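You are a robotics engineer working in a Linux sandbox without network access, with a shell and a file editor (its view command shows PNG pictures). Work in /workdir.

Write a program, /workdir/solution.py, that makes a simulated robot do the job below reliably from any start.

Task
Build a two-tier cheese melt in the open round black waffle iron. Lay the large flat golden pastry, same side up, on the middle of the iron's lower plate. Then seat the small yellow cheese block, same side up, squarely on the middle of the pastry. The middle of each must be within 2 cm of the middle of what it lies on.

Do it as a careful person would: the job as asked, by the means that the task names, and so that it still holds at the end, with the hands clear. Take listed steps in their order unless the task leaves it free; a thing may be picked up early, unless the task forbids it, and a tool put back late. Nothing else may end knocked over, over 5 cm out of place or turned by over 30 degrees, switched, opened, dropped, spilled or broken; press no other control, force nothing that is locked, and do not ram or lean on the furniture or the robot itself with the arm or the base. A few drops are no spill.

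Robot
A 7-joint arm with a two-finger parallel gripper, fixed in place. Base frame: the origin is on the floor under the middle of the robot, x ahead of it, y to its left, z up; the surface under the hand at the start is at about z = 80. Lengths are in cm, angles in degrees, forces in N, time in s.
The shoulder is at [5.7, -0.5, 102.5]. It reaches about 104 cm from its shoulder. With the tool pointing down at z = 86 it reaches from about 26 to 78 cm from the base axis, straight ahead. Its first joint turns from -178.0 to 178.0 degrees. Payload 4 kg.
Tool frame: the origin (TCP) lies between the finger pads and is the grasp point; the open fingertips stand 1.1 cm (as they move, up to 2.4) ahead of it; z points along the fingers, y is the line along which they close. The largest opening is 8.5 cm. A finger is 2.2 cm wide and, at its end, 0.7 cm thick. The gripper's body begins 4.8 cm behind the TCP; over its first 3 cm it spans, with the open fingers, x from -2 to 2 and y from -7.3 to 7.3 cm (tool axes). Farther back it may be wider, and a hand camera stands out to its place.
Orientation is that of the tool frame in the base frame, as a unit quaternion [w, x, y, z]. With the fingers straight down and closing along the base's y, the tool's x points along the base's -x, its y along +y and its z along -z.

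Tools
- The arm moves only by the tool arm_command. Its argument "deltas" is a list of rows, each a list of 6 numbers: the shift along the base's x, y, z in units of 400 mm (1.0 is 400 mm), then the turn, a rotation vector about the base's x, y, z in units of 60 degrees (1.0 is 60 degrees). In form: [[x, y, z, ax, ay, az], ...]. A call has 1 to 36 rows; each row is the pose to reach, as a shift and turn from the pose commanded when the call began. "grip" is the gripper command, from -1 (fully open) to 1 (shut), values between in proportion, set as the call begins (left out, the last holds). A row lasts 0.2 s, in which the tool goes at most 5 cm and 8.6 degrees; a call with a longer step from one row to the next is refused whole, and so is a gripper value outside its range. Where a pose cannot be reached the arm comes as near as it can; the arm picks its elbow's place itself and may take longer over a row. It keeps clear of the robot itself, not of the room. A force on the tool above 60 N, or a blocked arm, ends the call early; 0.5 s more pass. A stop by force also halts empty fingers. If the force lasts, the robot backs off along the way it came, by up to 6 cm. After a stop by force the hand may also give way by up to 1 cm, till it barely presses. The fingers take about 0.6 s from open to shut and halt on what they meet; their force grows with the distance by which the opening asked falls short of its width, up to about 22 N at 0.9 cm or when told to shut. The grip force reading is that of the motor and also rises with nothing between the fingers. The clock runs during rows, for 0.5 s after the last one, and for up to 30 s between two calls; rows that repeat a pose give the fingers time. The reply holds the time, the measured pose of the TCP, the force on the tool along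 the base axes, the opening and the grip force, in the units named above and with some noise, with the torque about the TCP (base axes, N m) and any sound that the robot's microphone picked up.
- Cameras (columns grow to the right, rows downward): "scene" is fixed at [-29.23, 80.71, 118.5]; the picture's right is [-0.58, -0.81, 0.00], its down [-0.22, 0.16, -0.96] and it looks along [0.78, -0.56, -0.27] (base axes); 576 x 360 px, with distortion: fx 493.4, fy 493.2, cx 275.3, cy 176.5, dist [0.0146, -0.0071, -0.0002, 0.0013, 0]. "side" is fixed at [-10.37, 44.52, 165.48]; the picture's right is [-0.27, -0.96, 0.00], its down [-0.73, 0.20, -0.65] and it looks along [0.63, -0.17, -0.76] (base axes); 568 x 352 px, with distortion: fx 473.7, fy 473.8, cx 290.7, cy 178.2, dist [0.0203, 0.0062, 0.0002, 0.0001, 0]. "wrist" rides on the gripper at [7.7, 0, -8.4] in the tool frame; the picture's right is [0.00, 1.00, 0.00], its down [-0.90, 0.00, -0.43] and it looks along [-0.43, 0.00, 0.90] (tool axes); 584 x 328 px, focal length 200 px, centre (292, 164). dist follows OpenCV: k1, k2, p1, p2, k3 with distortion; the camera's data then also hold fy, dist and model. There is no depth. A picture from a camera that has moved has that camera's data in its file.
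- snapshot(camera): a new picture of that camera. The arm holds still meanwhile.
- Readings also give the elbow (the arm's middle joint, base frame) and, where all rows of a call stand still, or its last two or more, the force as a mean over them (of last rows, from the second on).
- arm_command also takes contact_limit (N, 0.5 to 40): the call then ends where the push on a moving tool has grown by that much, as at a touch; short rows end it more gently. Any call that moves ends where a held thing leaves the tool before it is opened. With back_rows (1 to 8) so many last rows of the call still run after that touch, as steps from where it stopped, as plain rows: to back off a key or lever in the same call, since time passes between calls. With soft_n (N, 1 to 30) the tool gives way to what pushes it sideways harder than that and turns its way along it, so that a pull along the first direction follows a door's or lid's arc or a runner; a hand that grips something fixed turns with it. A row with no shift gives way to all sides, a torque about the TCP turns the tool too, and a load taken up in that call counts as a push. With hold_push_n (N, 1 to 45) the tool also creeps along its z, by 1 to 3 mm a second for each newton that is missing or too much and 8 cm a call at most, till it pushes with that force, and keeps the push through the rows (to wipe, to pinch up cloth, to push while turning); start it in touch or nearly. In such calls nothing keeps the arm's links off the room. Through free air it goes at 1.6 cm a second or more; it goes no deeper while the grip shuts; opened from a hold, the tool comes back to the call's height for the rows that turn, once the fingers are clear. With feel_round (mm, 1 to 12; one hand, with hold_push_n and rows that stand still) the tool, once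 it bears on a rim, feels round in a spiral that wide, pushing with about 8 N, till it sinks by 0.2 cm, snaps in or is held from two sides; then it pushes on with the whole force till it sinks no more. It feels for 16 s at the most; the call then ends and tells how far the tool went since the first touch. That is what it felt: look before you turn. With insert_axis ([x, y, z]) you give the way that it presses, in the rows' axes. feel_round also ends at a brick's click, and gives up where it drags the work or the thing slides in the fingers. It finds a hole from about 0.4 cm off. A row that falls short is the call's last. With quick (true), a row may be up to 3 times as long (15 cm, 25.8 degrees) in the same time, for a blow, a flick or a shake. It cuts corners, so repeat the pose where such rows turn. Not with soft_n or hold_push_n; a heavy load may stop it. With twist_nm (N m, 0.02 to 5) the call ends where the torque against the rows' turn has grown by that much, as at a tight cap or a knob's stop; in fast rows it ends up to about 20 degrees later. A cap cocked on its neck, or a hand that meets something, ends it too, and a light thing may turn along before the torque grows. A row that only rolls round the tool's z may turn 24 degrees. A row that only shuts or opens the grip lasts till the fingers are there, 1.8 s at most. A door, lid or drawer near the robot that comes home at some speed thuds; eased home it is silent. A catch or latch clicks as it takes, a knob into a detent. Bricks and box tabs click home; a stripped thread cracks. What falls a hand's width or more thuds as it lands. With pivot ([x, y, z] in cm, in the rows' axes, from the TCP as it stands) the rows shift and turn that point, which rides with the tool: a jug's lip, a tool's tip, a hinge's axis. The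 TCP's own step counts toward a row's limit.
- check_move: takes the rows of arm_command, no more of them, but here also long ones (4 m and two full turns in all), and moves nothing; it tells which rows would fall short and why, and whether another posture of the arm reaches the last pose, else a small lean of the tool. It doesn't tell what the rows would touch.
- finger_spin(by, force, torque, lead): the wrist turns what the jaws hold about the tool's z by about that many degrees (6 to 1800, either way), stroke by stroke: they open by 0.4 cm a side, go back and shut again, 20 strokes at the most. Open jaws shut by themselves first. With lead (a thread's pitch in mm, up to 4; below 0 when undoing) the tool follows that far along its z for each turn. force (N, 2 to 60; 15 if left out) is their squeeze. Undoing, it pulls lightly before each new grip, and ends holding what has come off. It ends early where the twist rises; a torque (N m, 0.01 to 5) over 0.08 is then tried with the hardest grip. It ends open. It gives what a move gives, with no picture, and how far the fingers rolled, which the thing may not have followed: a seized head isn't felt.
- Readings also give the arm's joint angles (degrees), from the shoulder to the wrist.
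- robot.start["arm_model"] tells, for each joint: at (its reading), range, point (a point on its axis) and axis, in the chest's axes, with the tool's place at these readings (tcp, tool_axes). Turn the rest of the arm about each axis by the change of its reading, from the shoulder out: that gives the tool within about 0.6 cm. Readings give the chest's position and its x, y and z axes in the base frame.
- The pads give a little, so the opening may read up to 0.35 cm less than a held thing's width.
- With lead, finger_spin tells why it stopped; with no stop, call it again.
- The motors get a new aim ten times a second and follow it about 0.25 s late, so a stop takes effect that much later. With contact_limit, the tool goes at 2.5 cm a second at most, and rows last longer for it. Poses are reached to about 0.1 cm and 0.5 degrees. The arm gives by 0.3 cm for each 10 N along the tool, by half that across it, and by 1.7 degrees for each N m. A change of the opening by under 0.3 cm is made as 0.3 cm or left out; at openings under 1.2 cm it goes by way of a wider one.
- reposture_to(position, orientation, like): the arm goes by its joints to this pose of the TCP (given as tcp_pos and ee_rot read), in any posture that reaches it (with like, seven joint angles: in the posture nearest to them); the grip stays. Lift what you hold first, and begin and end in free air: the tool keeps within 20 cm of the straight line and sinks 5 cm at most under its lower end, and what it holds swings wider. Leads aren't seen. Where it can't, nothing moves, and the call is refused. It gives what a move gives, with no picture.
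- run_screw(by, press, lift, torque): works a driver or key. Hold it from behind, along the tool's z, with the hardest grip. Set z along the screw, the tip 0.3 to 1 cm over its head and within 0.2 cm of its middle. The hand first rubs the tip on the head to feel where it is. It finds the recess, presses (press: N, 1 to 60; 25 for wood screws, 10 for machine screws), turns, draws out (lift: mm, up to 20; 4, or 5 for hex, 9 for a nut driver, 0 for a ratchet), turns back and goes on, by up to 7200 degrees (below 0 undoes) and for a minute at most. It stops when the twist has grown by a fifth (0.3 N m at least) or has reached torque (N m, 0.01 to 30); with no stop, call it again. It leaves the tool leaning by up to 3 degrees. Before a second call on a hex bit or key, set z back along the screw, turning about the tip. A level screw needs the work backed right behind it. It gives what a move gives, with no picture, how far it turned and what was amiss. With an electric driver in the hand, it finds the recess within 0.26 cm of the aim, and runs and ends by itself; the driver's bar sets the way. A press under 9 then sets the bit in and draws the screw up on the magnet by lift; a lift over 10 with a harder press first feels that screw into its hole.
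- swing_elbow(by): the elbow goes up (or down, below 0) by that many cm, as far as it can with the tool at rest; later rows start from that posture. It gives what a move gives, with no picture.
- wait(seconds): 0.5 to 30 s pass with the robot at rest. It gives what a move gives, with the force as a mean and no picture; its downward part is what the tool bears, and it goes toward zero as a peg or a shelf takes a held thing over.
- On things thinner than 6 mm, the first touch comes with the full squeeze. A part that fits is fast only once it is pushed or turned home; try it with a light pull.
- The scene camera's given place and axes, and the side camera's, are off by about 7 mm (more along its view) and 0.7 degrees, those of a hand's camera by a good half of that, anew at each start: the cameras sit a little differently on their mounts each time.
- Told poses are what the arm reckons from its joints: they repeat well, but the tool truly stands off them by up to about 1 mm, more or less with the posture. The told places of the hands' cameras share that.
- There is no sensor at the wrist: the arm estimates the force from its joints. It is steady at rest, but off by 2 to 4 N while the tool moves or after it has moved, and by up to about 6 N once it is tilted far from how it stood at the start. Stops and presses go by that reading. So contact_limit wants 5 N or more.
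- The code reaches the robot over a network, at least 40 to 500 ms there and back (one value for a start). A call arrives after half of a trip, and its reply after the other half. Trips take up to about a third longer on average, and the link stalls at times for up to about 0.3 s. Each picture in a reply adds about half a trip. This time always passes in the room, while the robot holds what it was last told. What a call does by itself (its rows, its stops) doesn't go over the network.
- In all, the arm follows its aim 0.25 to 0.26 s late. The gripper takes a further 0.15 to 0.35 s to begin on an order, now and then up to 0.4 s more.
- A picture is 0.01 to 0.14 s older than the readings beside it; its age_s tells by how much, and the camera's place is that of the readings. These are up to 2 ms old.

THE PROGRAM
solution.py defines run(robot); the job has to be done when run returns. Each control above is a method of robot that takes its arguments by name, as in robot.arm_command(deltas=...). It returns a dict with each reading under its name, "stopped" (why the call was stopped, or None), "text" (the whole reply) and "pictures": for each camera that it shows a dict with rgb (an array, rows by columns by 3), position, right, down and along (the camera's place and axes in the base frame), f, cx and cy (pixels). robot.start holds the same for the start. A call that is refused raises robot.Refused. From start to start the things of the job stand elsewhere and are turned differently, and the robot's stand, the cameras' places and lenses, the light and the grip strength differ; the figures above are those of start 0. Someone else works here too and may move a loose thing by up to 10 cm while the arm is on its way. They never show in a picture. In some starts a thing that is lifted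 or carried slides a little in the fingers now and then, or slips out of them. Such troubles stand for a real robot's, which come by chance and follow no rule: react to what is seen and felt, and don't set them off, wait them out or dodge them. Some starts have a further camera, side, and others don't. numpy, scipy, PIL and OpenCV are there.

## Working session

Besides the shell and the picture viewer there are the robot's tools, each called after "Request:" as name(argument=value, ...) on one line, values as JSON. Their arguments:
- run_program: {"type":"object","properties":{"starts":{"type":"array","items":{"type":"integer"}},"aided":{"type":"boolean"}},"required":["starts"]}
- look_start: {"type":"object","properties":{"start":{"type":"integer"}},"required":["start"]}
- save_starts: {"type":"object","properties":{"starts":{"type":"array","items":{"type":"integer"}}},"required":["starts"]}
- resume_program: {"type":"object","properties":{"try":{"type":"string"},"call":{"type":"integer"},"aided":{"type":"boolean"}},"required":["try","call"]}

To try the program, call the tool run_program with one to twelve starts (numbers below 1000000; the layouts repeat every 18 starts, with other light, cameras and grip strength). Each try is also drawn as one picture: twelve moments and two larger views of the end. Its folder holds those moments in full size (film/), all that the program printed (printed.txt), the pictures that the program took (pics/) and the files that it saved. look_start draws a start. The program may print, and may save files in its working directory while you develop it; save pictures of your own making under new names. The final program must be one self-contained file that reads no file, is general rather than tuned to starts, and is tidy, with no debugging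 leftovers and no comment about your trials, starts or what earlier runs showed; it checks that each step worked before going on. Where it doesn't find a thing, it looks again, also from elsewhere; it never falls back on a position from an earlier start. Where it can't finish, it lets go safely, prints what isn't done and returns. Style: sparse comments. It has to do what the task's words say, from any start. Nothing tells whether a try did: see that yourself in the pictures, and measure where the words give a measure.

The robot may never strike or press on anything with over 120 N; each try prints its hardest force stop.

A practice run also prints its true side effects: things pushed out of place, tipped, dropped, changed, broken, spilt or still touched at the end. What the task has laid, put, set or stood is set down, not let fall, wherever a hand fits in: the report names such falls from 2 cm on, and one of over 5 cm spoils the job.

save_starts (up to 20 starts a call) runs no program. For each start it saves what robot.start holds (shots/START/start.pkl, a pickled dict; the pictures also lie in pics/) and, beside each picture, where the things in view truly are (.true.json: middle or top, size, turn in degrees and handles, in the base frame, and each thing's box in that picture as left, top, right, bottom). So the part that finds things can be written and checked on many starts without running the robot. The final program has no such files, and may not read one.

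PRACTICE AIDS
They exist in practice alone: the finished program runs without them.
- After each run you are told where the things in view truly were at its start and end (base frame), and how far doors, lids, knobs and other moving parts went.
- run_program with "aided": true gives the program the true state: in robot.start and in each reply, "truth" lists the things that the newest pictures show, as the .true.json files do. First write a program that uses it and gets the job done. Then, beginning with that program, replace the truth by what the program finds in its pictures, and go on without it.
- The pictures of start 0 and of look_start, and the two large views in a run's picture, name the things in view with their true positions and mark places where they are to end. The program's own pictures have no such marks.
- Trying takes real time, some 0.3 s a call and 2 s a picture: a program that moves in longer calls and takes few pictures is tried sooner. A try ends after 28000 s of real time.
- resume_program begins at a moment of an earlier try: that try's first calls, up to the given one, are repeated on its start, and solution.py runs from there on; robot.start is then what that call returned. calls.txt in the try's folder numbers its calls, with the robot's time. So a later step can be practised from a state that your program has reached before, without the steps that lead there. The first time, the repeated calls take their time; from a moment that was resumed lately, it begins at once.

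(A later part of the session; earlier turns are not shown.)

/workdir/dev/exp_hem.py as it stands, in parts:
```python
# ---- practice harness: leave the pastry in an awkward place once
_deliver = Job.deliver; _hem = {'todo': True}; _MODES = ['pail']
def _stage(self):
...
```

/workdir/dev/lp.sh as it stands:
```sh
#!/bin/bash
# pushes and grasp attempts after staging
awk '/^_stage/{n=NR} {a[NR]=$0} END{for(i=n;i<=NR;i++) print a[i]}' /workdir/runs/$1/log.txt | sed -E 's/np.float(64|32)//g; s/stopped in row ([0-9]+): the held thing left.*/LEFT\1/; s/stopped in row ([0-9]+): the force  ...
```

Request:
run_program(starts=[7002,7004,7007,7010,7015,7017,7018,7022])

```text
start 7002: the program ran to its end; ended at 211 s after 125 calls; force stops 0; side effects: none; picture: runs/065_start7002/film.png
truly, at the start (base frame, cm): cheese pastry middle [42.9, 62.6, 81.1], turned -90.0 degrees; waffle iron plate top [58.5, 26.5, 84.1], turned -90.0 degrees; yellow cheese block middle [34.9, 22.7, 81.7], turned -2.0 degrees; party grill middle [56.5, -4.0, 84.6], turned -86.0 degrees; grill tray middle [52.2, -4.1, 82.2], slid to 0.0 (shut 0.0, open 19.0); white cheese piece middle [30.0, 14.0, 81.5], turned -90.0 degrees; waffle iron lid middle [67.9, 26.5, 95.5], turned to 84.0 degrees (shut 0.0, open 84.0); waffle iron middle [57.9, 26.5, 83.0], turned -90.0 degrees
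truly, at the end (base frame, cm): cheese pastry middle [58.7, 26.6, 85.2], turned -1.0 degrees; waffle iron plate top [58.5, 26.5, 84.1], turned -90.0 degrees; yellow cheese block middle [58.5, 26.7, 87.9], turned 0.0 degrees; waffle iron lid middle [67.9, 26.5, 95.5], turned to 84.0 degrees (shut 0.0, open 84.0); waffle iron middle [57.9, 26.5, 83.0], turned -90.0 degrees; olive tongs arm middle [60.6, 47.3, 88.4], turned to -0.0 degrees (shut 0.0, open 7.0); white cheese piece middle [30.0, 14.0, 81.5], turned -90.0 degrees; olive tongs middle [62.4, 49.4, 90.2], turned -88.0 degrees; olives pail middle [61.8, 46.7, 87.5], turned -27.0 degrees; party grill middle [56.5, -4.0, 84.6], turned -86.0 degrees; grill tray middle [52.2, -4.1, 82.2], slid to 0.0 (shut 0.0, open 19.0)
truly, parts that move: grill tray slides from 0 (shut) to 190 (open) mm: 0 at the start, 0 to 0 on the way, 0 at the end; waffle iron lid turns from 0 (shut) to 84 (open) degrees: 84 at the start, 84 to 84 on the way, 84 at the end; olive tongs arm turns from 0 (shut) to 7 (open) degrees: -0 at the start, -0 to -0 on the way, -0 at the end
STAGE pail gap 1.4 [48.  49.6 80. ] normal 177
Picking up again: staged.
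The pastry is in place.
The cheese block is in place.

start 7004: the program ran to its end; ended at 178 s after 109 calls; force stops 0; side effects: none; picture: runs/065_start7004/film.png
truly, at the start (base frame, cm): cheese pastry middle [45.0, 49.3, 81.1], turned -90.0 degrees; waffle iron plate top [63.5, 26.5, 84.1], turned -90.0 degrees; yellow cheese block middle [32.9, 27.9, 81.7], turned -115.0 degrees; white cheese piece middle [35.0, 14.0, 81.5], turned -90.0 degrees; waffle iron lid middle [72.9, 26.5, 95.5], turned to 84.0 degrees (shut 0.0, open 84.0); waffle iron middle [62.9, 26.5, 83.0], turned -90.0 degrees; party grill middle [61.5, -4.0, 84.6], turned -86.0 degrees; grill tray middle [57.2, -4.1, 82.2], slid to 0.0 (shut 0.0, open 19.0); olive tongs arm middle [64.7, 48.5, 88.8], turned to -0.0 degrees (shut 0.0, open 7.0); olives pail middle [66.0, 46.8, 87.5], turned -28.0 degrees; olive tongs middle [66.6, 50.4, 90.7], turned -85.0 degrees
truly, at the end (base frame, cm): cheese pastry middle [63.7, 26.7, 85.2], turned 0.0 degrees; waffle iron plate top [63.5, 26.5, 84.1], turned -90.0 degrees; yellow cheese block middle [63.4, 26.8, 87.9], turned -89.0 degrees; waffle iron lid middle [72.9, 26.5, 95.5], turned to 84.0 degrees (shut 0.0, open 84.0); waffle iron middle [62.9, 26.5, 83.0], turned -90.0 degrees; olive tongs arm middle [64.9, 47.5, 88.4], turned to -0.0 degrees (shut 0.0, open 7.0); olives pail middle [66.1, 46.8, 87.5], turned -28.0 degrees; olive tongs middle [66.8, 49.4, 90.2], turned -90.0 degrees; white cheese piece middle [35.0, 14.0, 81.5], turned -90.0 degrees; party grill middle [61.5, -4.0, 84.6], turned -86.0 degrees; grill tray middle [57.2, -4.1, 82.2], slid to 0.0 (shut 0.0, open 19.0)
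truly, parts that move: waffle iron lid turns from 0 (shut) to 84 (open) degrees: 84 at the start, 84 to 84 on the way, 84 at the end; grill tray slides from 0 (shut) to 190 (open) mm: 0 at the start, 0 to 0 on the way, 0 at the end; olive tongs arm turns from 0 (shut) to 7 (open) degrees: -0 at the start, -0 to -0 on the way, -0 at the end
STAGE pail gap 2.1 [52.2 45.9 80. ] normal 180
Picking up again: staged.
The pastry is in place.
The cheese block is in place.

start 7007: the program ran to its end; ended at 177 s after 119 calls; force stops 0; side effects: none; picture: runs/065_start7007/film.png
truly, at the start (base frame, cm): cheese pastry middle [37.8, 47.0, 81.1], turned -90.0 degrees; waffle iron plate top [63.5, 26.5, 84.1], turned -90.0 degrees; yellow cheese block middle [39.8, 29.6, 81.7], turned -129.0 degrees; white cheese piece middle [35.0, 14.0, 81.5], turned -90.0 degrees
truly, at the end (base frame, cm): cheese pastry middle [63.7, 26.5, 85.2], turned 0.0 degrees; waffle iron plate top [63.5, 26.5, 84.1], turned -90.0 degrees; yellow cheese block middle [63.2, 26.4, 87.9], turned -91.0 degrees; waffle iron lid middle [72.9, 26.5, 95.5], turned to 84.0 degrees (shut 0.0, open 84.0); waffle iron middle [62.9, 26.5, 83.0], turned -90.0 degrees; olive tongs arm middle [65.5, 47.2, 88.4], turned to -0.0 degrees (shut 0.0, open 7.0); white cheese piece middle [35.0, 14.0, 81.5], turned -90.0 degrees; olive tongs middle [67.4, 49.2, 90.2], turned -89.0 degrees; olives pail middle [66.8, 46.6, 87.5], turned -27.0 degrees; party grill middle [61.5, -4.0, 84.6], turned -86.0 degrees; grill tray middle [57.2, -4.1, 82.2], slid to 0.0 (shut 0.0, open 19.0)
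truly, parts that move: olive tongs arm turns from 0 (shut) to 7 (open) degrees: -0 at the start, -0 to -0 on the way, -0 at the end; waffle iron lid turns from 0 (shut) to 84 (open) degrees: 84 at the start, 84 to 84 on the way, 84 at the end; grill tray slides from 0 (shut) to 190 (open) mm: 0 at the start, 0 to 0 on the way, 0 at the end
STAGE pail gap 1.0 [53.3 50.6 80. ] normal 143
Picking up again: staged.
The pastry is in place.
The cheese block is in place.

start 7010: the program ran to its end; ended at 165 s after 120 calls; force stops 0; side effects: none; picture: runs/065_start7010/film.png
truly, at the start (base frame, cm): cheese pastry middle [40.4, 61.1, 81.1], turned -90.0 degrees; waffle iron plate top [63.5, 26.5, 84.1], turned -90.0 degrees; yellow cheese block middle [40.4, 21.6, 81.7], turned -144.0 degrees; white cheese piece middle [35.0, 14.0, 81.5], turned -90.0 degrees
truly, at the end (base frame, cm): cheese pastry middle [63.6, 26.6, 85.2], turned 1.0 degrees; waffle iron plate top [63.5, 26.5, 84.1], turned -90.0 degrees; yellow cheese block middle [63.5, 26.7, 87.9], turned -88.0 degrees; waffle iron lid middle [72.9, 26.5, 95.5], turned to 84.0 degrees (shut 0.0, open 84.0); waffle iron middle [62.9, 26.5, 83.0], turned -90.0 degrees; olive tongs arm middle [65.2, 47.4, 88.4], turned to -0.0 degrees (shut 0.0, open 7.0); white cheese piece middle [35.0, 14.0, 81.5], turned -90.0 degrees; olives pail middle [66.4, 46.8, 87.5], turned -28.0 degrees; olive tongs middle [67.0, 49.4, 90.2], turned -89.0 degrees; party grill middle [61.5, -4.0, 84.6], turned -86.0 degrees; grill tray middle [57.2, -4.1, 82.2], slid to 0.0 (shut 0.0, open 19.0)
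truly, parts that move: olive tongs arm turns from 0 (shut) to 7 (open) degrees: -0 at the start, -0 to -0 on the way, -0 at the end; waffle iron lid turns from 0 (shut) to 84 (open) degrees: 84 at the start, 84 to 84 on the way, 84 at the end; grill tray slides from 0 (shut) to 190 (open) mm: 0 at the start, 0 to 0 on the way, 0 at the end; pail handle turns from 0 (shut) to 234 (open) degrees: -0 at the start, -0 to -0 on the way, -0 at the end
STAGE pail gap 1.6 [52.4 45.9 80. ] normal 174
Picking up again: staged.
The pastry is in place.
The cheese block is in place.

start 7015: the program ran to its end; ended at 164 s after 114 calls; force stops 0; side effects: none; picture: runs/065_start7015/film.png
truly, at the start (base frame, cm): cheese pastry middle [30.6, 69.4, 81.1], turned -90.0 degrees; waffle iron plate top [58.5, 26.5, 84.1], turned -90.0 degrees; yellow cheese block middle [31.8, 33.1, 81.7], turned -34.0 degrees; white cheese piece middle [30.0, 14.0, 81.5], turned -90.0 degrees; olive tongs arm middle [59.7, 48.5, 88.8], turned to -0.0 degrees (shut 0.0, open 7.0)
truly, at the end (base frame, cm): cheese pastry middle [58.7, 26.5, 85.2], turned 0.0 degrees; waffle iron plate top [58.5, 26.5, 84.1], turned -90.0 degrees; yellow cheese block middle [58.4, 26.6, 87.9], turned 0.0 degrees; waffle iron lid middle [67.9, 26.5, 95.5], turned to 84.0 degrees (shut 0.0, open 84.0); waffle iron middle [57.9, 26.5, 83.0], turned -90.0 degrees; olive tongs arm middle [59.7, 48.5, 88.8], turned to -0.0 degrees (shut 0.0, open 7.0); olives pail middle [61.0, 46.8, 87.5], turned -28.0 degrees; white cheese piece middle [30.0, 14.0, 81.5], turned -90.0 degrees; olive tongs middle [61.6, 50.4, 90.7], turned -85.0 degrees; party grill middle [56.5, -4.0, 84.6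], turned -86.0 degrees; grill tray middle [52.2, -4.1, 82.2], slid to 0.0 (shut 0.0, open 19.0)
truly, parts that move: olive tongs arm turns from 0 (shut) to 7 (open) degrees: -0 at the start, -0 to -0 on the way, -0 at the end; waffle iron lid turns from 0 (shut) to 84 (open) degrees: 84 at the start, 84 to 84 on the way, 84 at the end; grill tray slides from 0 (shut) to 190 (open) mm: 0 at the start, 0 to 0 on the way, 0 at the end; pail handle turns from 0 (shut) to 234 (open) degrees: -0 at the start, -0 to -0 on the way, -0 at the end
STAGE pail gap 3.7 [45.3 46.9 80. ] normal 167
Picking up again: staged.
The pastry is in place.
The cheese block is in place.

start 7017: the program ran to its end; ended at 171 s after 114 calls; force stops 0; side effects: none; picture: runs/065_start7017/film.png
truly, at the start (base frame, cm): cheese pastry middle [34.7, 64.3, 81.1], turned -90.0 degrees; waffle iron plate top [58.5, 26.5, 84.1], turned -90.0 degrees; yellow cheese block middle [25.4, 34.2, 81.7], turned 164.0 degrees; waffle iron lid middle [67.9, 26.5, 95.5], turned to 84.0 degrees (shut 0.0, open 84.0); white cheese piece middle [30.0, 14.0, 81.5], turned -90.0 degrees; waffle iron middle [57.9, 26.5, 83.0], turned -90.0 degrees; party grill middle [56.5, -4.0, 84.6], turned -86.0 degrees; grill tray middle [52.2, -4.1, 82.2], slid to 0.0 (shut 0.0, open 19.0); olive tongs arm middle [59.7, 48.5, 88.8], turned to -0.0 degrees (shut 0.0, open 7.0); olives pail middle [61.0, 46.8, 87.5], turned -28.0 degrees; olive tongs middle [61.6, 50.4, 90.7], turned -85.0 degrees
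truly, at the end (base frame, cm): cheese pastry middle [58.6, 26.6, 85.2], turned 1.0 degrees; waffle iron plate top [58.5, 26.5, 84.1], turned -90.0 degrees; yellow cheese block middle [58.2, 26.7, 87.9], turned -177.0 degrees; waffle iron lid middle [67.9, 26.5, 95.5], turned to 84.0 degrees (shut 0.0, open 84.0); waffle iron middle [57.9, 26.5, 83.0], turned -90.0 degrees; olive tongs arm middle [59.7, 48.5, 88.8], turned to -0.0 degrees (shut 0.0, open 7.0); white cheese piece middle [30.0, 14.0, 81.5], turned -90.0 degrees; olives pail middle [61.0, 46.8, 87.5], turned -28.0 degrees; olive tongs middle [61.6, 50.4, 90.7], turned -85.0 degrees; party grill middle [56.5, -4.0, 84.6], turned -86.0 degrees; grill tray middle [52.2, -4.1, 82.2], slid to 0.0 (shut 0.0, open 19.0)
truly, parts that move: waffle iron lid turns from 0 (shut) to 84 (open) degrees: 84 at the start, 84 to 84 on the way, 84 at the end; grill tray slides from 0 (shut) to 190 (open) mm: 0 at the start, 0 to 0 on the way, 0 at the end; olive tongs arm turns from 0 (shut) to 7 (open) degrees: -0 at the start, -0 to -0 on the way, -0 at the end
STAGE pail gap 1.2 [48.2 42.8 80. ] normal 208
Picking up again: staged.
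The pastry is in place.
The cheese block is in place.

start 7018: the program ran to its end; ended at 163 s after 111 calls; force stops 0; side effects: none; picture: runs/065_start7018/film.png
truly, at the start (base frame, cm): cheese pastry middle [43.0, 50.9, 81.1], turned -90.0 degrees; waffle iron plate top [63.5, 26.5, 84.1], turned -90.0 degrees; yellow cheese block middle [41.9, 16.9, 81.7], turned -56.0 degrees; white cheese piece middle [35.0, 14.0, 81.5], turned -90.0 degrees
truly, at the end (base frame, cm): cheese pastry middle [63.7, 26.6, 85.2], turned 0.0 degrees; waffle iron plate top [63.5, 26.5, 84.1], turned -90.0 degrees; yellow cheese block middle [63.4, 26.5, 87.9], turned 0.0 degrees; waffle iron lid middle [72.9, 26.5, 95.5], turned to 84.0 degrees (shut 0.0, open 84.0); waffle iron middle [62.9, 26.5, 83.0], turned -90.0 degrees; olive tongs arm middle [64.7, 48.5, 88.8], turned to -0.0 degrees (shut 0.0, open 7.0); olives pail middle [66.0, 46.8, 87.5], turned -28.0 degrees; white cheese piece middle [35.0, 14.0, 81.5], turned -90.0 degrees; olive tongs middle [66.6, 50.4, 90.7], turned -85.0 degrees; party grill middle [61.5, -4.0, 84.6], turned -86.0 degrees; grill tray middle [57.2, -4.1, 82.2], slid to 0.0 (shut 0.0, open 19.0)
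truly, parts that move: olive tongs arm turns from 0 (shut) to 7 (open) degrees: -0 at the start, -0 to -0 on the way, -0 at the end; waffle iron lid turns from 0 (shut) to 84 (open) degrees: 84 at the start, 84 to 84 on the way, 84 at the end; grill tray slides from 0 (shut) to 190 (open) mm: 0 at the start, 0 to 0 on the way, 0 at the end
STAGE pail gap 1.9 [52.1 50.8 80. ] normal 143
Picking up again: staged.
The pastry is in place.
The cheese block is in place.

start 7022: the program ran to its end; ended at 266 s after 164 calls; force stops 0; side effects: none; picture: runs/065_start7022/film.png
truly, at the start (base frame, cm): cheese pastry middle [45.0, 49.3, 81.1], turned -90.0 degrees; waffle iron plate top [63.5, 26.5, 84.1], turned -90.0 degrees; yellow cheese block middle [32.9, 27.9, 81.7], turned -115.0 degrees; white cheese piece middle [35.0, 14.0, 81.5], turned -90.0 degrees
truly, at the end (base frame, cm): cheese pastry middle [63.7, 26.6, 85.2], turned 2.0 degrees; waffle iron plate top [63.5, 26.5, 84.1], turned -90.0 degrees; yellow cheese block middle [63.4, 26.6, 87.9], turned -88.0 degrees; waffle iron lid middle [72.9, 26.5, 95.5], turned to 84.0 degrees (shut 0.0, open 84.0); waffle iron middle [62.9, 26.5, 83.0], turned -90.0 degrees; olive tongs arm middle [66.4, 47.9, 88.4], turned to -0.0 degrees (shut 0.0, open 7.0); white cheese piece middle [35.0, 14.0, 81.5], turned -90.0 degrees; olive tongs middle [68.3, 49.9, 90.2], turned -91.0 degrees; olives pail middle [67.9, 47.3, 87.5], turned -31.0 degrees; party grill middle [61.5, -4.0, 84.6], turned -86.0 degrees; grill tray middle [57.2, -4.1, 82.2], slid to 0.0 (shut 0.0, open 19.0)
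truly, parts that move: olive tongs arm turns from 0 (shut) to 7 (open) degrees: -0 at the start, -0 to -0 on the way, -0 at the end; waffle iron lid turns from 0 (shut) to 84 (open) degrees: 84 at the start, 84 to 84 on the way, 84 at the end; grill tray slides from 0 (shut) to 190 (open) mm: 0 at the start, 0 to 0 on the way, 0 at the end
STAGE pail gap 1.1 [53.1 48.2 80. ] normal 174
Picking up again: staged.
The pastry is in place.
The cheese block is in place.
```

```bash
cd /workdir && for s in 7022 7002; do echo == $s; bash dev/lp.sh 065_start$s 64 | grep -v "hemmed_in True"; done; sed -i "s/_MODES = \['pail'\]/_MODES = ['cheese']/" dev/exp_hem.py; cat dev/main.py dev/exp_hem.py dev/wrap.py > solution.py
```

```text
== 7022
_stage 115.3 [40.7, 49.3, 92.2] F [0.0, -0.3, -0.7] o 3.0 0.0 j [60, 46, 11, 60, -8, 74, 124]  
withdraw 119.1 [40.7, 49.3, 100.0] F [1.4, -0.3, 0.6] o 8.5 0.0 j [60, 43, 12, 51, -8, 86, 123]  
    spot pastry [52.9 47.8 81.1 ] yaw 82.4 tilt 0 fit 0.9
travel 121.2 [52.9, 47.8, 98.9] F [0.7, -0.2, -1.1] o 8.5 0.1 j [47, 59, 9, 20, -8, 101, 136]  
    spot pastry [53.1 47.7 81.1 ] yaw 81.5 tilt 0 fit 0.9
    choose_push (([57.0, 47.2, 83.4]), yaw=(-8.4), lean=-30), ([48.7, 48.4, 83.4]), yaw=(-8.4), lean=-30))
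travel 125.8 [51.5, 48.0, 93.0] F [0.5, -0.2, 0.1] o 2.9 0.1 j [72, 47, 27, 68, 9, 55, 112]  
push_clear 131.6 [55.8, 47.3, 85.4] F [0.9, -0.4, -1.6] o 2.9 0.0 j [67, 54, 26, 68, 8, 46, 113] TOUCH24
push_clear 133.4 [56.1, 47.3, 84.9] F [-0.8, -0.5, -0.2] o 2.9 0.1 j [67, 54, 26, 69, 8, 45, 112] TOUCH5
push_clear 135.3 [50.6, 48.1, 94.5] F [2.8, -1.0, 0.1] o 2.9 0.0 j [73, 45, 26, 69, 11, 56, 111]  
travel 137.2 [52.3, 47.9, 99.0] F [-0.9, -1.4, -0.3] o 2.9 0.0 j [48, 58, 10, 22, -9, 100, 136]  
    spot pastry [53.1 47.7 81.1 ] yaw 81.7 tilt 0 fit 0.9
travel 138.5 [53.1, 47.7, 98.8] F [1.1, -1.5, 2.6] o 2.9 0.2 j [47, 60, 10, 19, -9, 102, 136]  
    spot pastry [53.1 47.8  81.1 ] yaw 81.2 tilt 0 fit 0.9
    choose_push (([54.0, 53.5, 83.4]), yaw=(-98.7), lean=30), ([52.7, 45.2, 83.4]), yaw=(-98.7), lean=30))
travel 145.6 [53.2, 48.1, 92.9] F [0.5, -1.4, -0.1] o 2.9 0.1 j [47, 42, 20, 76, -46, 51, 73]  
push_clear 147.6 [53.3, 48.6, 92.1] F [1.6, -0.2, 0.2] o 2.9 0.2 j [47, 43, 19, 77, -47, 50, 74] TOUCH5
push_clear 150.1 [53.4, 49.2, 91.2] F [-0.4, 0.0, 0.4] o 2.9 0.1 j [47, 44, 19, 76, -47, 49, 74] TOUCH9
push_clear 152.0 [52.4, 43.6, 100.7] F [1.7, 0.7, -2.1] o 2.9 0.1 j [44, 33, 20, 77, -42, 58, 70]  
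travel 156.9 [52.5, 43.5, 99.0] F [0.4, 0.0, -1.7] o 2.9 0.0 j [45, 51, 8, 38, -6, 92, 140]  
    spot pastry [53.1 47.7 81.1 ] yaw 81.4 tilt 0 fit 0.9
travel 158.5 [53.1, 47.7, 99.0] F [0.5, 0.8, 1.9] o 2.9 0.1 j [47, 59, 8, 21, -6, 100, 136]  
    spot pastry [53.1 47.7 81.1 ] yaw 81.1 tilt 0 fit 0.9
    choose_push (([56.9, 47.1, 83.4]), yaw=(-8.9), lean=-30), ([48.6, 48.4, 83.4]), yaw=(-8.9), lean=-30))
travel 162.2 [51.5, 48.0, 93.0] F [0.6, 0.0, -0.6] o 2.9 0.0 j [71, 46, 25, 68, 11, 55, 111]  
push_clear 168.1 [56.2, 47.2, 84.7] F [0.5, -0.1, 2.1] o 2.9 0.0 j [66, 54, 23, 68, 11, 46, 111]  
push_clear 169.6 [56.9, 47.1, 83.5] F [0.5, 0.3, 0.2] o 2.9 0.1 j [66, 56, 25, 68, 8, 45, 112]  
push_clear 174.8 [48.6, 48.5, 83.4] F [0.4, 0.9, 0.6] o 2.9 0.1 j [75, 53, 26, 77, 10, 43, 104]  
push_clear 176.7 [43.2, 49.3, 92.9] F [0.4, -0.8, 0.8] o 2.9 0.1 j [82, 43, 29, 76, 11, 54, 103]  
travel 178.4 [44.7, 49.0, 99.0] F [-0.4, 0.0, -0.3] o 2.9 0.1 j [56, 48, 11, 44, -7, 89, 132]  
    spot pastry [44.8 49.0 81.1 ] yaw 84.1 tilt 0 fit 0.9
    choose_grasp ([44.8, 49.0, 81.9]), yaw=(-95.9), lean=0)
travel 183.8 [44.8, 49.1, 92.9] F [0.5, -0.9, 0.0] o 2.9 0.0 j [64, 51, 31, 53, -24, 81, 45]  
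    spot pastry [44.9 49.0 81.1 ] yaw 85.0 tilt 0 fit 0.9
    choose_grasp ([44.9, 49.0, 81.9]), yaw=(-94.9), lean=0)
descend 190.6 [45.0, 48.9, 86.8] F [-1.7, 0.1, -0.4] o 8.5 0.0 j [64, 54, 31, 59, -26, 73, 48]  
    spot pastry [44.9 49.0 81.1 ] yaw 84.4 tilt 0 fit 0.9
descend 193.8 [44.8, 49.0, 82.0] F [1.2, 0.0, 0.8] o 8.5 0.2 j [64, 57, 29, 62, -26, 67, 49]  
    spot pastry [44.9 49.1 81.1 ] yaw 84.5 tilt 0 fit 0.9
== 7002
_stage 93.0 [35.6, 50.4, 92.2] F [0.4, 0.6, 1.1] o 3.0 0.1 j [60, 43, 0, 66, 0, 71, 117]  
withdraw 96.8 [35.6, 50.4, 99.9] F [0.1, 1.0, 1.0] o 8.5 0.2 j [59, 40, -1, 56, 0, 83, 117]  
    spot pastry [47.8 49.6 81.1 ] yaw 84.9 tilt 0 fit 0.9
travel 99.0 [47.8, 49.6, 98.9] F [-1.5, -1.5, 1.4] o 8.5 0.1 j [50, 53, 0, 34, 0, 94, 131]  
    spot pastry [48.0 49.5 81.1 ] yaw 85.2 tilt 0 fit 0.9
    choose_push (([51.8, 49.2, 83.4]), yaw=(-4.8), lean=-30), ([43.5, 49.9, 83.4]), yaw=(-4.8), lean=-30))
travel 103.4 [46.5, 49.6, 93.0] F [0.5, -0.9, 3.5] o 3.0 0.1 j [72, 43, 15, 74, 21, 54, 102]  
push_clear 109.5 [50.9, 49.3, 84.6] F [-2.9, 0.3, 0.9] o 3.0 0.2 j [68, 52, 16, 73, 21, 45, 103]  
push_clear 111.2 [51.8, 49.2, 83.6] F [-2.9, 0.1, 5.3] o 3.0 0.9 j [67, 52, 16, 74, 21, 43, 102]  
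push_clear 116.2 [43.6, 49.9, 83.3] F [2.4, 0.8, 2.3] o 3.0 0.1 j [77, 49, 19, 82, 21, 42, 95]  
push_clear 118.2 [38.1, 50.3, 92.9] F [1.1, 0.7, 1.6] o 3.0 0.0 j [82, 40, 18, 80, 21, 55, 95]  
travel 120.0 [39.7, 50.3, 98.9] F [0.4, 0.2, 2.7] o 3.0 0.0 j [57, 44, 2, 51, -1, 85, 125]  
    spot pastry [39.6 50.2 81.1 ] yaw 88.2 tilt 0 fit 0.9
    choose_grasp ([39.6, 50.2, 81.9]), yaw=(-91.7), lean=0)
travel 124.8 [39.6, 50.2, 92.9] F [0.3, -0.1, 2.9] o 3.0 0.1 j [67, 46, 24, 60, -18, 77, 43]  
    spot pastry [40.0 50.2  81.1 ] yaw 89.7 tilt 0 fit 0.9
    choose_grasp ([40.0, 50.2 , 81.9]), yaw=(-90.3), lean=0)
descend 130.7 [39.9, 50.1, 86.9] F [-1.3, -0.5, 1.5] o 8.4 0.0 j [66, 50, 22, 65, -18, 68, 45]  
    spot pastry [39.9 50.1 81.1 ] yaw 88.9 tilt 0 fit 0.9
descend 134.0 [39.9, 50.1, 82.0] F [-0.4, 1.9, 2.9] o 8.4 0.1 j [66, 53, 20, 68, -18, 62, 45]  
    spot pastry [39.8 50.1 81.1 ] yaw 88.8 tilt 0 fit 0.9
```

Request:
run_program(starts=[7005,7007,7013,7022,7023,7025,7031,7036,7038,7019])

```text
start 7005: the program ran to its end; ended at 110 s after 99 calls; force stops 0; side effects: none; picture: runs/066_start7005/film.png
truly, at the start (base frame, cm): cheese pastry middle [41.9, 60.5, 81.1], turned -90.0 degrees; waffle iron plate top [58.5, 31.5, 84.1], turned -90.0 degrees; yellow cheese block middle [37.3, 40.3, 81.7], turned -110.0 degrees; white cheese piece middle [30.0, 19.0, 81.5], turned -90.0 degrees; waffle iron lid middle [67.9, 31.5, 95.5], turned to 84.0 degrees (shut 0.0, open 84.0); waffle iron middle [57.9, 31.5, 83.0], turned -90.0 degrees; olive tongs arm middle [59.7, 53.5, 88.8], turned to -0.0 degrees (shut 0.0, open 7.0); party grill middle [56.5, 1.0, 84.6], turned -86.0 degrees; grill tray middle [52.2, 0.9, 82.2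], slid to 0.0 (shut 0.0, open 19.0); olives pail middle [61.0, 51.8, 87.5], turned -28.0 degrees; olive tongs middle [61.6, 55.4, 90.7], turned -85.0 degrees
truly, at the end (base frame, cm): cheese pastry middle [58.5, 31.6, 85.2], turned 1.0 degrees; waffle iron plate top [58.5, 31.5, 84.1], turned -90.0 degrees; yellow cheese block middle [58.1, 31.7, 87.9], turned -88.0 degrees; waffle iron lid middle [67.9, 31.5, 95.5], turned to 84.0 degrees (shut 0.0, open 84.0); waffle iron middle [57.9, 31.5, 83.0], turned -90.0 degrees; olive tongs arm middle [59.7, 53.5, 88.8], turned to -0.0 degrees (shut 0.0, open 7.0); white cheese piece middle [30.0, 19.0, 81.5], turned -90.0 degrees; olives pail middle [61.0, 51.8, 87.5], turned -28.0 degrees; olive tongs middle [61.6, 55.4, 90.7], turned -85.0 degrees; party grill middle [56.5, 1.0, 84.6], turned -86.0 degrees; grill tray middle [52.2, 0.9, 82.2], slid to 0.0 (shut 0.0, open 19.0)
truly, parts that move: waffle iron lid turns from 0 (shut) to 84 (open) degrees: 84 at the start, 84 to 84 on the way, 84 at the end; olive tongs arm turns from 0 (shut) to 7 (open) degrees: -0 at the start, -0 to -0 on the way, -0 at the end; grill tray slides from 0 (shut) to 190 (open) mm: 0 at the start, 0 to 0 on the way, 0 at the end
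STAGE cheese [-4.7  0.3  0. ] -2
Picking up again: staged.
The pastry is in place.
The cheese block is in place.

start 7007: the program ran to its end; ended at 121 s after 100 calls; force stops 0; side effects: none; picture: runs/066_start7007/film.png
truly, at the start (base frame, cm): cheese pastry middle [37.8, 47.0, 81.1], turned -90.0 degrees; waffle iron plate top [63.5, 26.5, 84.1], turned -90.0 degrees; yellow cheese block middle [39.8, 29.6, 81.7], turned -129.0 degrees; white cheese piece middle [35.0, 14.0, 81.5], turned -90.0 degrees
truly, at the end (base frame, cm): cheese pastry middle [63.7, 26.6, 85.2], turned 1.0 degrees; waffle iron plate top [63.5, 26.5, 84.1], turned -90.0 degrees; yellow cheese block middle [63.4, 26.7, 87.9], turned -90.0 degrees; waffle iron lid middle [72.9, 26.5, 95.5], turned to 84.0 degrees (shut 0.0, open 84.0); waffle iron middle [62.9, 26.5, 83.0], turned -90.0 degrees; olive tongs arm middle [64.7, 48.5, 88.8], turned to -0.0 degrees (shut 0.0, open 7.0); white cheese piece middle [35.0, 14.0, 81.5], turned -90.0 degrees; olives pail middle [66.0, 46.8, 87.5], turned -28.0 degrees; olive tongs middle [66.6, 50.4, 90.7], turned -85.0 degrees; party grill middle [61.5, -4.0, 84.6], turned -86.0 degrees; grill tray middle [57.2, -4.1, 82.2], slid to 0.0 (shut 0.0, open 19.0)
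truly, parts that move: olive tongs arm turns from 0 (shut) to 7 (open) degrees: -0 at the start, -0 to -0 on the way, -0 at the end; waffle iron lid turns from 0 (shut) to 84 (open) degrees: 84 at the start, 84 to 84 on the way, 84 at the end; grill tray slides from 0 (shut) to 190 (open) mm: 0 at the start, 0 to 0 on the way, 0 at the end
STAGE cheese [ 1.8 -0.1  0. ] -76
Picking up again: staged.
The pastry is in place.
The cheese block is in place.

start 7013: the program ran to its end; ended at 121 s after 101 calls; force stops 0; side effects: none; picture: runs/066_start7013/film.png
truly, at the start (base frame, cm): cheese pastry middle [32.7, 43.1, 81.1], turned -90.0 degrees; waffle iron plate top [58.5, 26.5, 84.1], turned -90.0 degrees; yellow cheese block middle [35.1, 31.5, 81.7], turned 132.0 degrees; party grill middle [56.5, -4.0, 84.6], turned -86.0 degrees; grill tray middle [52.2, -4.1, 82.2], slid to 0.0 (shut 0.0, open 19.0); white cheese piece middle [30.0, 14.0, 81.5], turned -90.0 degrees; waffle iron lid middle [67.9, 26.5, 95.5], turned to 84.0 degrees (shut 0.0, open 84.0); waffle iron middle [57.9, 26.5, 83.0], turned -90.0 degrees; olive tongs arm middle [59.7, 48.5, 88.8], turned to -0.0 degrees (shut 0.0, open 7.0); olives pail middle [61.0, 46.8, 87.5], turned -28.0 degrees
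truly, at the end (base frame, cm): cheese pastry middle [58.7, 26.5, 85.2], turned 0.0 degrees; waffle iron plate top [58.5, 26.5, 84.1], turned -90.0 degrees; yellow cheese block middle [58.6, 26.5, 87.9], turned -179.0 degrees; waffle iron lid middle [67.9, 26.5, 95.5], turned to 84.0 degrees (shut 0.0, open 84.0); waffle iron middle [57.9, 26.5, 83.0], turned -90.0 degrees; olive tongs arm middle [59.7, 48.5, 88.8], turned to -0.0 degrees (shut 0.0, open 7.0); olives pail middle [61.0, 46.8, 87.5], turned -28.0 degrees; white cheese piece middle [30.0, 14.0, 81.5], turned -90.0 degrees; olive tongs middle [61.6, 50.4, 90.7], turned -85.0 degrees; party grill middle [56.5, -4.0, 84.6], turned -86.0 degrees; grill tray middle [52.2, -4.1, 82.2], slid to 0.0 (shut 0.0, open 19.0)
truly, parts that move: grill tray slides from 0 (shut) to 190 (open) mm: 0 at the start, 0 to 0 on the way, 0 at the end; waffle iron lid turns from 0 (shut) to 84 (open) degrees: 84 at the start, 84 to 84 on the way, 84 at the end; olive tongs arm turns from 0 (shut) to 7 (open) degrees: -0 at the start, -0 to -0 on the way, -0 at the end
STAGE cheese [-3.8  1.4  0. ] -46
Picking up again: staged.
The pastry is in place.
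The cheese block is in place.

start 7022: the program ran to its end; ended at 232 s after 144 calls; force stops 0; side effects: cheese piece was pushed out of place; picture: runs/066_start7022/film.png
truly, at the start (base frame, cm): cheese pastry middle [45.0, 49.3, 81.1], turned -90.0 degrees; waffle iron plate top [63.5, 26.5, 84.1], turned -90.0 degrees; yellow cheese block middle [32.9, 27.9, 81.7], turned -115.0 degrees; white cheese piece middle [35.0, 14.0, 81.5], turned -90.0 degrees
truly, at the end (base frame, cm): cheese pastry middle [63.7, 26.5, 85.2], turned 179.0 degrees; waffle iron plate top [63.5, 26.5, 84.1], turned -90.0 degrees; yellow cheese block middle [63.6, 26.5, 87.9], turned 0.0 degrees; waffle iron lid middle [72.9, 26.5, 95.5], turned to 84.0 degrees (shut 0.0, open 84.0); waffle iron middle [62.9, 26.5, 83.0], turned -90.0 degrees; olive tongs arm middle [64.7, 48.5, 88.8], turned to -0.0 degrees (shut 0.0, open 7.0); olives pail middle [66.0, 46.8, 87.5], turned -28.0 degrees; olive tongs middle [66.6, 50.4, 90.7], turned -85.0 degrees; white cheese piece middle [31.9, 5.8, 81.5], turned -112.0 degrees; party grill middle [61.5, -4.0, 84.6], turned -86.0 degrees; grill tray middle [57.2, -4.1, 82.2], slid to 0.0 (shut 0.0, open 19.0)
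truly, parts that move: olive tongs arm turns from 0 (shut) to 7 (open) degrees: -0 at the start, -0 to -0 on the way, -0 at the end; waffle iron lid turns from 0 (shut) to 84 (open) degrees: 84 at the start, 84 to 84 on the way, 84 at the end; grill tray slides from 0 (shut) to 190 (open) mm: 0 at the start, 0 to 0 on the way, 0 at the end
STAGE cheese [ 0.9 -3.7  0. ] -49
Picking up again: staged.
The pastry is in place.
The cheese block is in place.

start 7023: the program ran to its end; ended at 263 s after 209 calls; force stops 0; side effects: none; picture: runs/066_start7023/film.png
truly, at the start (base frame, cm): cheese pastry middle [41.9, 60.5, 81.1], turned -90.0 degrees; waffle iron plate top [58.5, 31.5, 84.1], turned -90.0 degrees; yellow cheese block middle [37.3, 40.3, 81.7], turned -110.0 degrees; party grill middle [56.5, 1.0, 84.6], turned -86.0 degrees; grill tray middle [52.2, 0.9, 82.2], slid to 0.0 (shut 0.0, open 19.0); white cheese piece middle [30.0, 19.0, 81.5], turned -90.0 degrees
truly, at the end (base frame, cm): cheese pastry middle [58.6, 31.7, 85.2], turned 1.0 degrees; waffle iron plate top [58.5, 31.5, 84.1], turned -90.0 degrees; yellow cheese block middle [58.4, 31.8, 87.9], turned -88.0 degrees; waffle iron lid middle [67.9, 31.5, 95.5], turned to 84.0 degrees (shut 0.0, open 84.0); waffle iron middle [57.9, 31.5, 83.0], turned -90.0 degrees; olive tongs arm middle [59.7, 53.5, 88.8], turned to -0.0 degrees (shut 0.0, open 7.0); white cheese piece middle [30.0, 19.0, 81.5], turned -90.0 degrees; olives pail middle [61.0, 51.8, 87.5], turned -28.0 degrees; olive tongs middle [61.6, 55.4, 90.7], turned -85.0 degrees; party grill middle [56.5, 1.0, 84.6], turned -86.0 degrees; grill tray middle [52.2, 0.9, 82.2], slid to 0.0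 (shut 0.0, open 19.0)
truly, parts that move: grill tray slides from 0 (shut) to 190 (open) mm: 0 at the start, 0 to 0 on the way, 0 at the end; waffle iron lid turns from 0 (shut) to 84 (open) degrees: 84 at the start, 84 to 84 on the way, 84 at the end; olive tongs arm turns from 0 (shut) to 7 (open) degrees: -0 at the start, -0 to -0 on the way, -0 at the end
STAGE cheese [-3.   1.7  0. ] -56
Picking up again: staged.
Picking up again: the pastry slipped out of the fingers.
Picking up again: the pastry slipped out of the fingers.
Picking up again: the pastry slipped out of the fingers.
Picking up again: the pastry slipped out of the fingers.
The pastry is in place.
The cheese block is in place.

start 7025: the program ran to its end; ended at 113 s after 97 calls; force stops 0; side effects: none; picture: runs/066_start7025/film.png
truly, at the start (base frame, cm): cheese pastry middle [37.8, 47.0, 81.1], turned -90.0 degrees; waffle iron plate top [63.5, 26.5, 84.1], turned -90.0 degrees; yellow cheese block middle [39.8, 29.6, 81.7], turned -129.0 degrees
truly, at the end (base frame, cm): cheese pastry middle [63.7, 26.7, 85.2], turned 1.0 degrees; waffle iron plate top [63.5, 26.5, 84.1], turned -90.0 degrees; yellow cheese block middle [63.5, 26.5, 87.9], turned -88.0 degrees; waffle iron lid middle [72.9, 26.5, 95.5], turned to 84.0 degrees (shut 0.0, open 84.0); waffle iron middle [62.8, 26.5, 83.0], turned -90.0 degrees; olive tongs arm middle [64.7, 48.5, 88.8], turned to -0.0 degrees (shut 0.0, open 7.0); white cheese piece middle [35.0, 14.0, 81.5], turned -90.0 degrees; olives pail middle [66.0, 46.8, 87.5], turned -28.0 degrees; olive tongs middle [66.6, 50.4, 90.7], turned -85.0 degrees; party grill middle [61.5, -4.0, 84.6], turned -86.0 degrees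; grill tray middle [57.2, -4.0, 82.2], slid to 0.0 (shut 0.0, open 19.0)
truly, parts that move: olive tongs arm turns from 0 (shut) to 7 (open) degrees: -0 at the start, -0 to -0 on the way, -0 at the end; waffle iron lid turns from 0 (shut) to 84 (open) degrees: 84 at the start, 84 to 84 on the way, 84 at the end; grill tray slides from 0 (shut) to 190 (open) mm: 0 at the start, 0 to 0 on the way, 0 at the end
STAGE cheese [0.3 1.6 0. ] -32
Picking up again: staged.
The pastry is in place.
The cheese block is in place.

start 7031: the program ran to its end; ended at 172 s after 122 calls; force stops 0; side effects: none; picture: runs/066_start7031/film.png
truly, at the start (base frame, cm): cheese pastry middle [32.7, 43.1, 81.1], turned -90.0 degrees; waffle iron plate top [58.5, 26.5, 84.1], turned -90.0 degrees; yellow cheese block middle [35.1, 31.5, 81.7], turned 132.0 degrees; white cheese piece middle [30.0, 14.0, 81.5], turned -90.0 degrees
truly, at the end (base frame, cm): cheese pastry middle [58.6, 26.6, 85.2], turned 1.0 degrees; waffle iron plate top [58.5, 26.5, 84.1], turned -90.0 degrees; yellow cheese block middle [58.5, 26.6, 87.9], turned -178.0 degrees; waffle iron lid middle [67.9, 26.5, 95.5], turned to 84.0 degrees (shut 0.0, open 84.0); waffle iron middle [57.9, 26.5, 83.0], turned -90.0 degrees; olive tongs arm middle [59.7, 48.5, 88.8], turned to -0.0 degrees (shut 0.0, open 7.0); white cheese piece middle [30.0, 14.0, 81.5], turned -90.0 degrees; olives pail middle [61.0, 46.8, 87.5], turned -28.0 degrees; olive tongs middle [61.6, 50.4, 90.7], turned -85.0 degrees; party grill middle [56.5, -4.0, 84.6], turned -86.0 degrees; grill tray middle [52.2, -4.1, 82.2], slid to 0.0 (shut 0.0, open 19.0)
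truly, parts that move: olive tongs arm turns from 0 (shut) to 7 (open) degrees: -0 at the start, -0 to -0 on the way, -0 at the end; waffle iron lid turns from 0 (shut) to 84 (open) degrees: 84 at the start, 84 to 84 on the way, 84 at the end; grill tray slides from 0 (shut) to 190 (open) mm: 0 at the start, 0 to 0 on the way, 0 at the end
STAGE cheese [3.9 1.  0. ] -58
Picking up again: staged.
The pastry is in place.
The cheese block is in place.

start 7036: the program ran to its end; ended at 394 s after 236 calls; force stops 0; side effects: none; picture: runs/066_start7036/film.png
truly, at the start (base frame, cm): cheese pastry middle [43.0, 50.9, 81.1], turned -90.0 degrees; waffle iron plate top [63.5, 26.5, 84.1], turned -90.0 degrees; yellow cheese block middle [41.9, 16.9, 81.7], turned -56.0 degrees; white cheese piece middle [35.0, 14.0, 81.5], turned -90.0 degrees; waffle iron lid middle [72.9, 26.5, 95.5], turned to 84.0 degrees (shut 0.0, open 84.0); waffle iron middle [62.8, 26.5, 83.0], turned -90.0 degrees; olive tongs arm middle [64.7, 48.5, 88.8], turned to -0.0 degrees (shut 0.0, open 7.0); olive tongs middle [66.6, 50.4, 90.7], turned -85.0 degrees; olives pail middle [66.0, 46.8, 87.5], turned -28.0 degrees
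truly, at the end (base frame, cm): cheese pastry middle [63.4, 26.5, 85.2], turned 61.0 degrees; waffle iron plate top [63.5, 26.5, 84.1], turned -90.0 degrees; yellow cheese block middle [62.5, 26.7, 87.9], turned -34.0 degrees; waffle iron lid middle [72.9, 26.5, 95.5], turned to 84.0 degrees (shut 0.0, open 84.0); waffle iron middle [62.8, 26.5, 83.0], turned -90.0 degrees; olive tongs arm middle [64.7, 48.5, 88.8], turned to -0.0 degrees (shut 0.0, open 7.0); white cheese piece middle [35.0, 14.0, 81.5], turned -90.0 degrees; olives pail middle [66.0, 46.8, 87.5], turned -28.0 degrees; olive tongs middle [66.6, 50.4, 90.7], turned -85.0 degrees; party grill middle [61.6, -3.9, 84.6], turned -86.0 degrees; grill tray middle [57.3, -4.0, 82.2], slid to 0.0 (shut 0.0, open 19.0)
truly, parts that move: waffle iron lid turns from 0 (shut) to 84 (open) degrees: 84 at the start, 84 to 84 on the way, 84 at the end; olive tongs arm turns from 0 (shut) to 7 (open) degrees: -0 at the start, -0 to -0 on the way, -0 at the end; grill tray slides from 0 (shut) to 190 (open) mm: 0 at the start, 0 to 0 on the way, 0 at the end
STAGE cheese [ 0.9 -3.5  0. ] -72
Picking up again: staged.
The pastry is in place.
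The cheese block is in place.

start 7038: the program ran to its end; ended at 152 s after 95 calls; force stops 0; side effects: none; picture: runs/066_start7038/film.png
truly, at the start (base frame, cm): cheese pastry middle [42.9, 62.6, 81.1], turned -90.0 degrees; waffle iron plate top [58.5, 26.5, 84.1], turned -90.0 degrees; yellow cheese block middle [34.9, 22.7, 81.7], turned -2.0 degrees; white cheese piece middle [30.0, 14.0, 81.5], turned -90.0 degrees
truly, at the end (base frame, cm): cheese pastry middle [58.5, 26.5, 85.2], turned 2.0 degrees; waffle iron plate top [58.5, 26.5, 84.1], turned -90.0 degrees; yellow cheese block middle [58.4, 26.5, 87.9], turned 1.0 degrees; waffle iron lid middle [67.9, 26.5, 95.5], turned to 84.0 degrees (shut 0.0, open 84.0); waffle iron middle [57.9, 26.5, 83.0], turned -90.0 degrees; olive tongs arm middle [59.7, 48.5, 88.8], turned to -0.0 degrees (shut 0.0, open 7.0); white cheese piece middle [30.0, 14.0, 81.5], turned -90.0 degrees; olives pail middle [61.0, 46.8, 87.5], turned -28.0 degrees; olive tongs middle [61.6, 50.4, 90.7], turned -85.0 degrees; party grill middle [56.5, -4.0, 84.6], turned -86.0 degrees; grill tray middle [52.2, -4.1, 82.2], slid to 0.0 (shut 0.0, open 19.0)
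truly, parts that move: olive tongs arm turns from 0 (shut) to 7 (open) degrees: -0 at the start, -0 to -0 on the way, -0 at the end; waffle iron lid turns from 0 (shut) to 84 (open) degrees: 84 at the start, 84 to 84 on the way, 84 at the end; grill tray slides from 0 (shut) to 190 (open) mm: 0 at the start, 0 to 0 on the way, 0 at the end
STAGE cheese [ 1.3 -5.3  0. ] -86
Picking up again: staged.
The pastry is in place.
The cheese block is in place.

start 7019: the program ran to its end; ended at 251 s after 165 calls; force stops 0; side effects: none; picture: runs/066_start7019/film.png
truly, at the start (base frame, cm): cheese pastry middle [37.9, 76.4, 81.1], turned -90.0 degrees; waffle iron plate top [63.5, 31.5, 84.1], turned -90.0 degrees; yellow cheese block middle [42.8, 37.6, 81.7], turned -147.0 degrees; white cheese piece middle [35.0, 19.0, 81.5], turned -90.0 degrees; waffle iron middle [62.9, 31.5, 83.0], turned -90.0 degrees; waffle iron lid middle [72.9, 31.5, 95.5], turned to 84.0 degrees (shut 0.0, open 84.0); olive tongs arm middle [64.7, 53.5, 88.8], turned to -0.0 degrees (shut 0.0, open 7.0); olives pail middle [66.0, 51.8, 87.5], turned -28.0 degrees; olive tongs middle [66.6, 55.4, 90.7], turned -85.0 degrees; grill tray middle [57.2, 0.9, 82.2], slid to 0.0 (shut 0.0, open 19.0); party grill middle [61.5, 1.0, 84.6], turned -86.0 degrees
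truly, at the end (base frame, cm): cheese pastry middle [63.7, 31.5, 85.2], turned 1.0 degrees; waffle iron plate top [63.5, 31.5, 84.1], turned -90.0 degrees; yellow cheese block middle [63.4, 31.6, 87.9], turned -178.0 degrees; waffle iron lid middle [72.9, 31.5, 95.5], turned to 83.9 degrees (shut 0.0, open 84.0); waffle iron middle [62.9, 31.5, 83.0], turned -90.0 degrees; olive tongs arm middle [64.7, 53.5, 88.8], turned to -0.0 degrees (shut 0.0, open 7.0); olives pail middle [66.0, 51.8, 87.5], turned -28.0 degrees; white cheese piece middle [35.0, 19.0, 81.5], turned -90.0 degrees; olive tongs middle [66.6, 55.4, 90.7], turned -85.0 degrees; party grill middle [61.5, 1.0, 84.6], turned -86.0 degrees; grill tray middle [57.2, 0.9, 82.2], slid to 0.0 (shut 0.0, open 19.0)
truly, parts that move: waffle iron lid turns from 0 (shut) to 84 (open) degrees: 84 at the start, 83.9 to 84 on the way, 83.9 at the end; olive tongs arm turns from 0 (shut) to 7 (open) degrees: -0 at the start, -0 to -0 on the way, -0 at the end; grill tray slides from 0 (shut) to 190 (open) mm: 0 at the start, 0 to 0 on the way, 0 at the end; pail handle turns from 0 (shut) to 234 (open) degrees: -0 at the start, -0 to -0 on the way, -0 at the end
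STAGE cheese [3.6 4.  0. ] -3
Picking up again: staged.
The pastry is in place.
The cheese block is in place.
```

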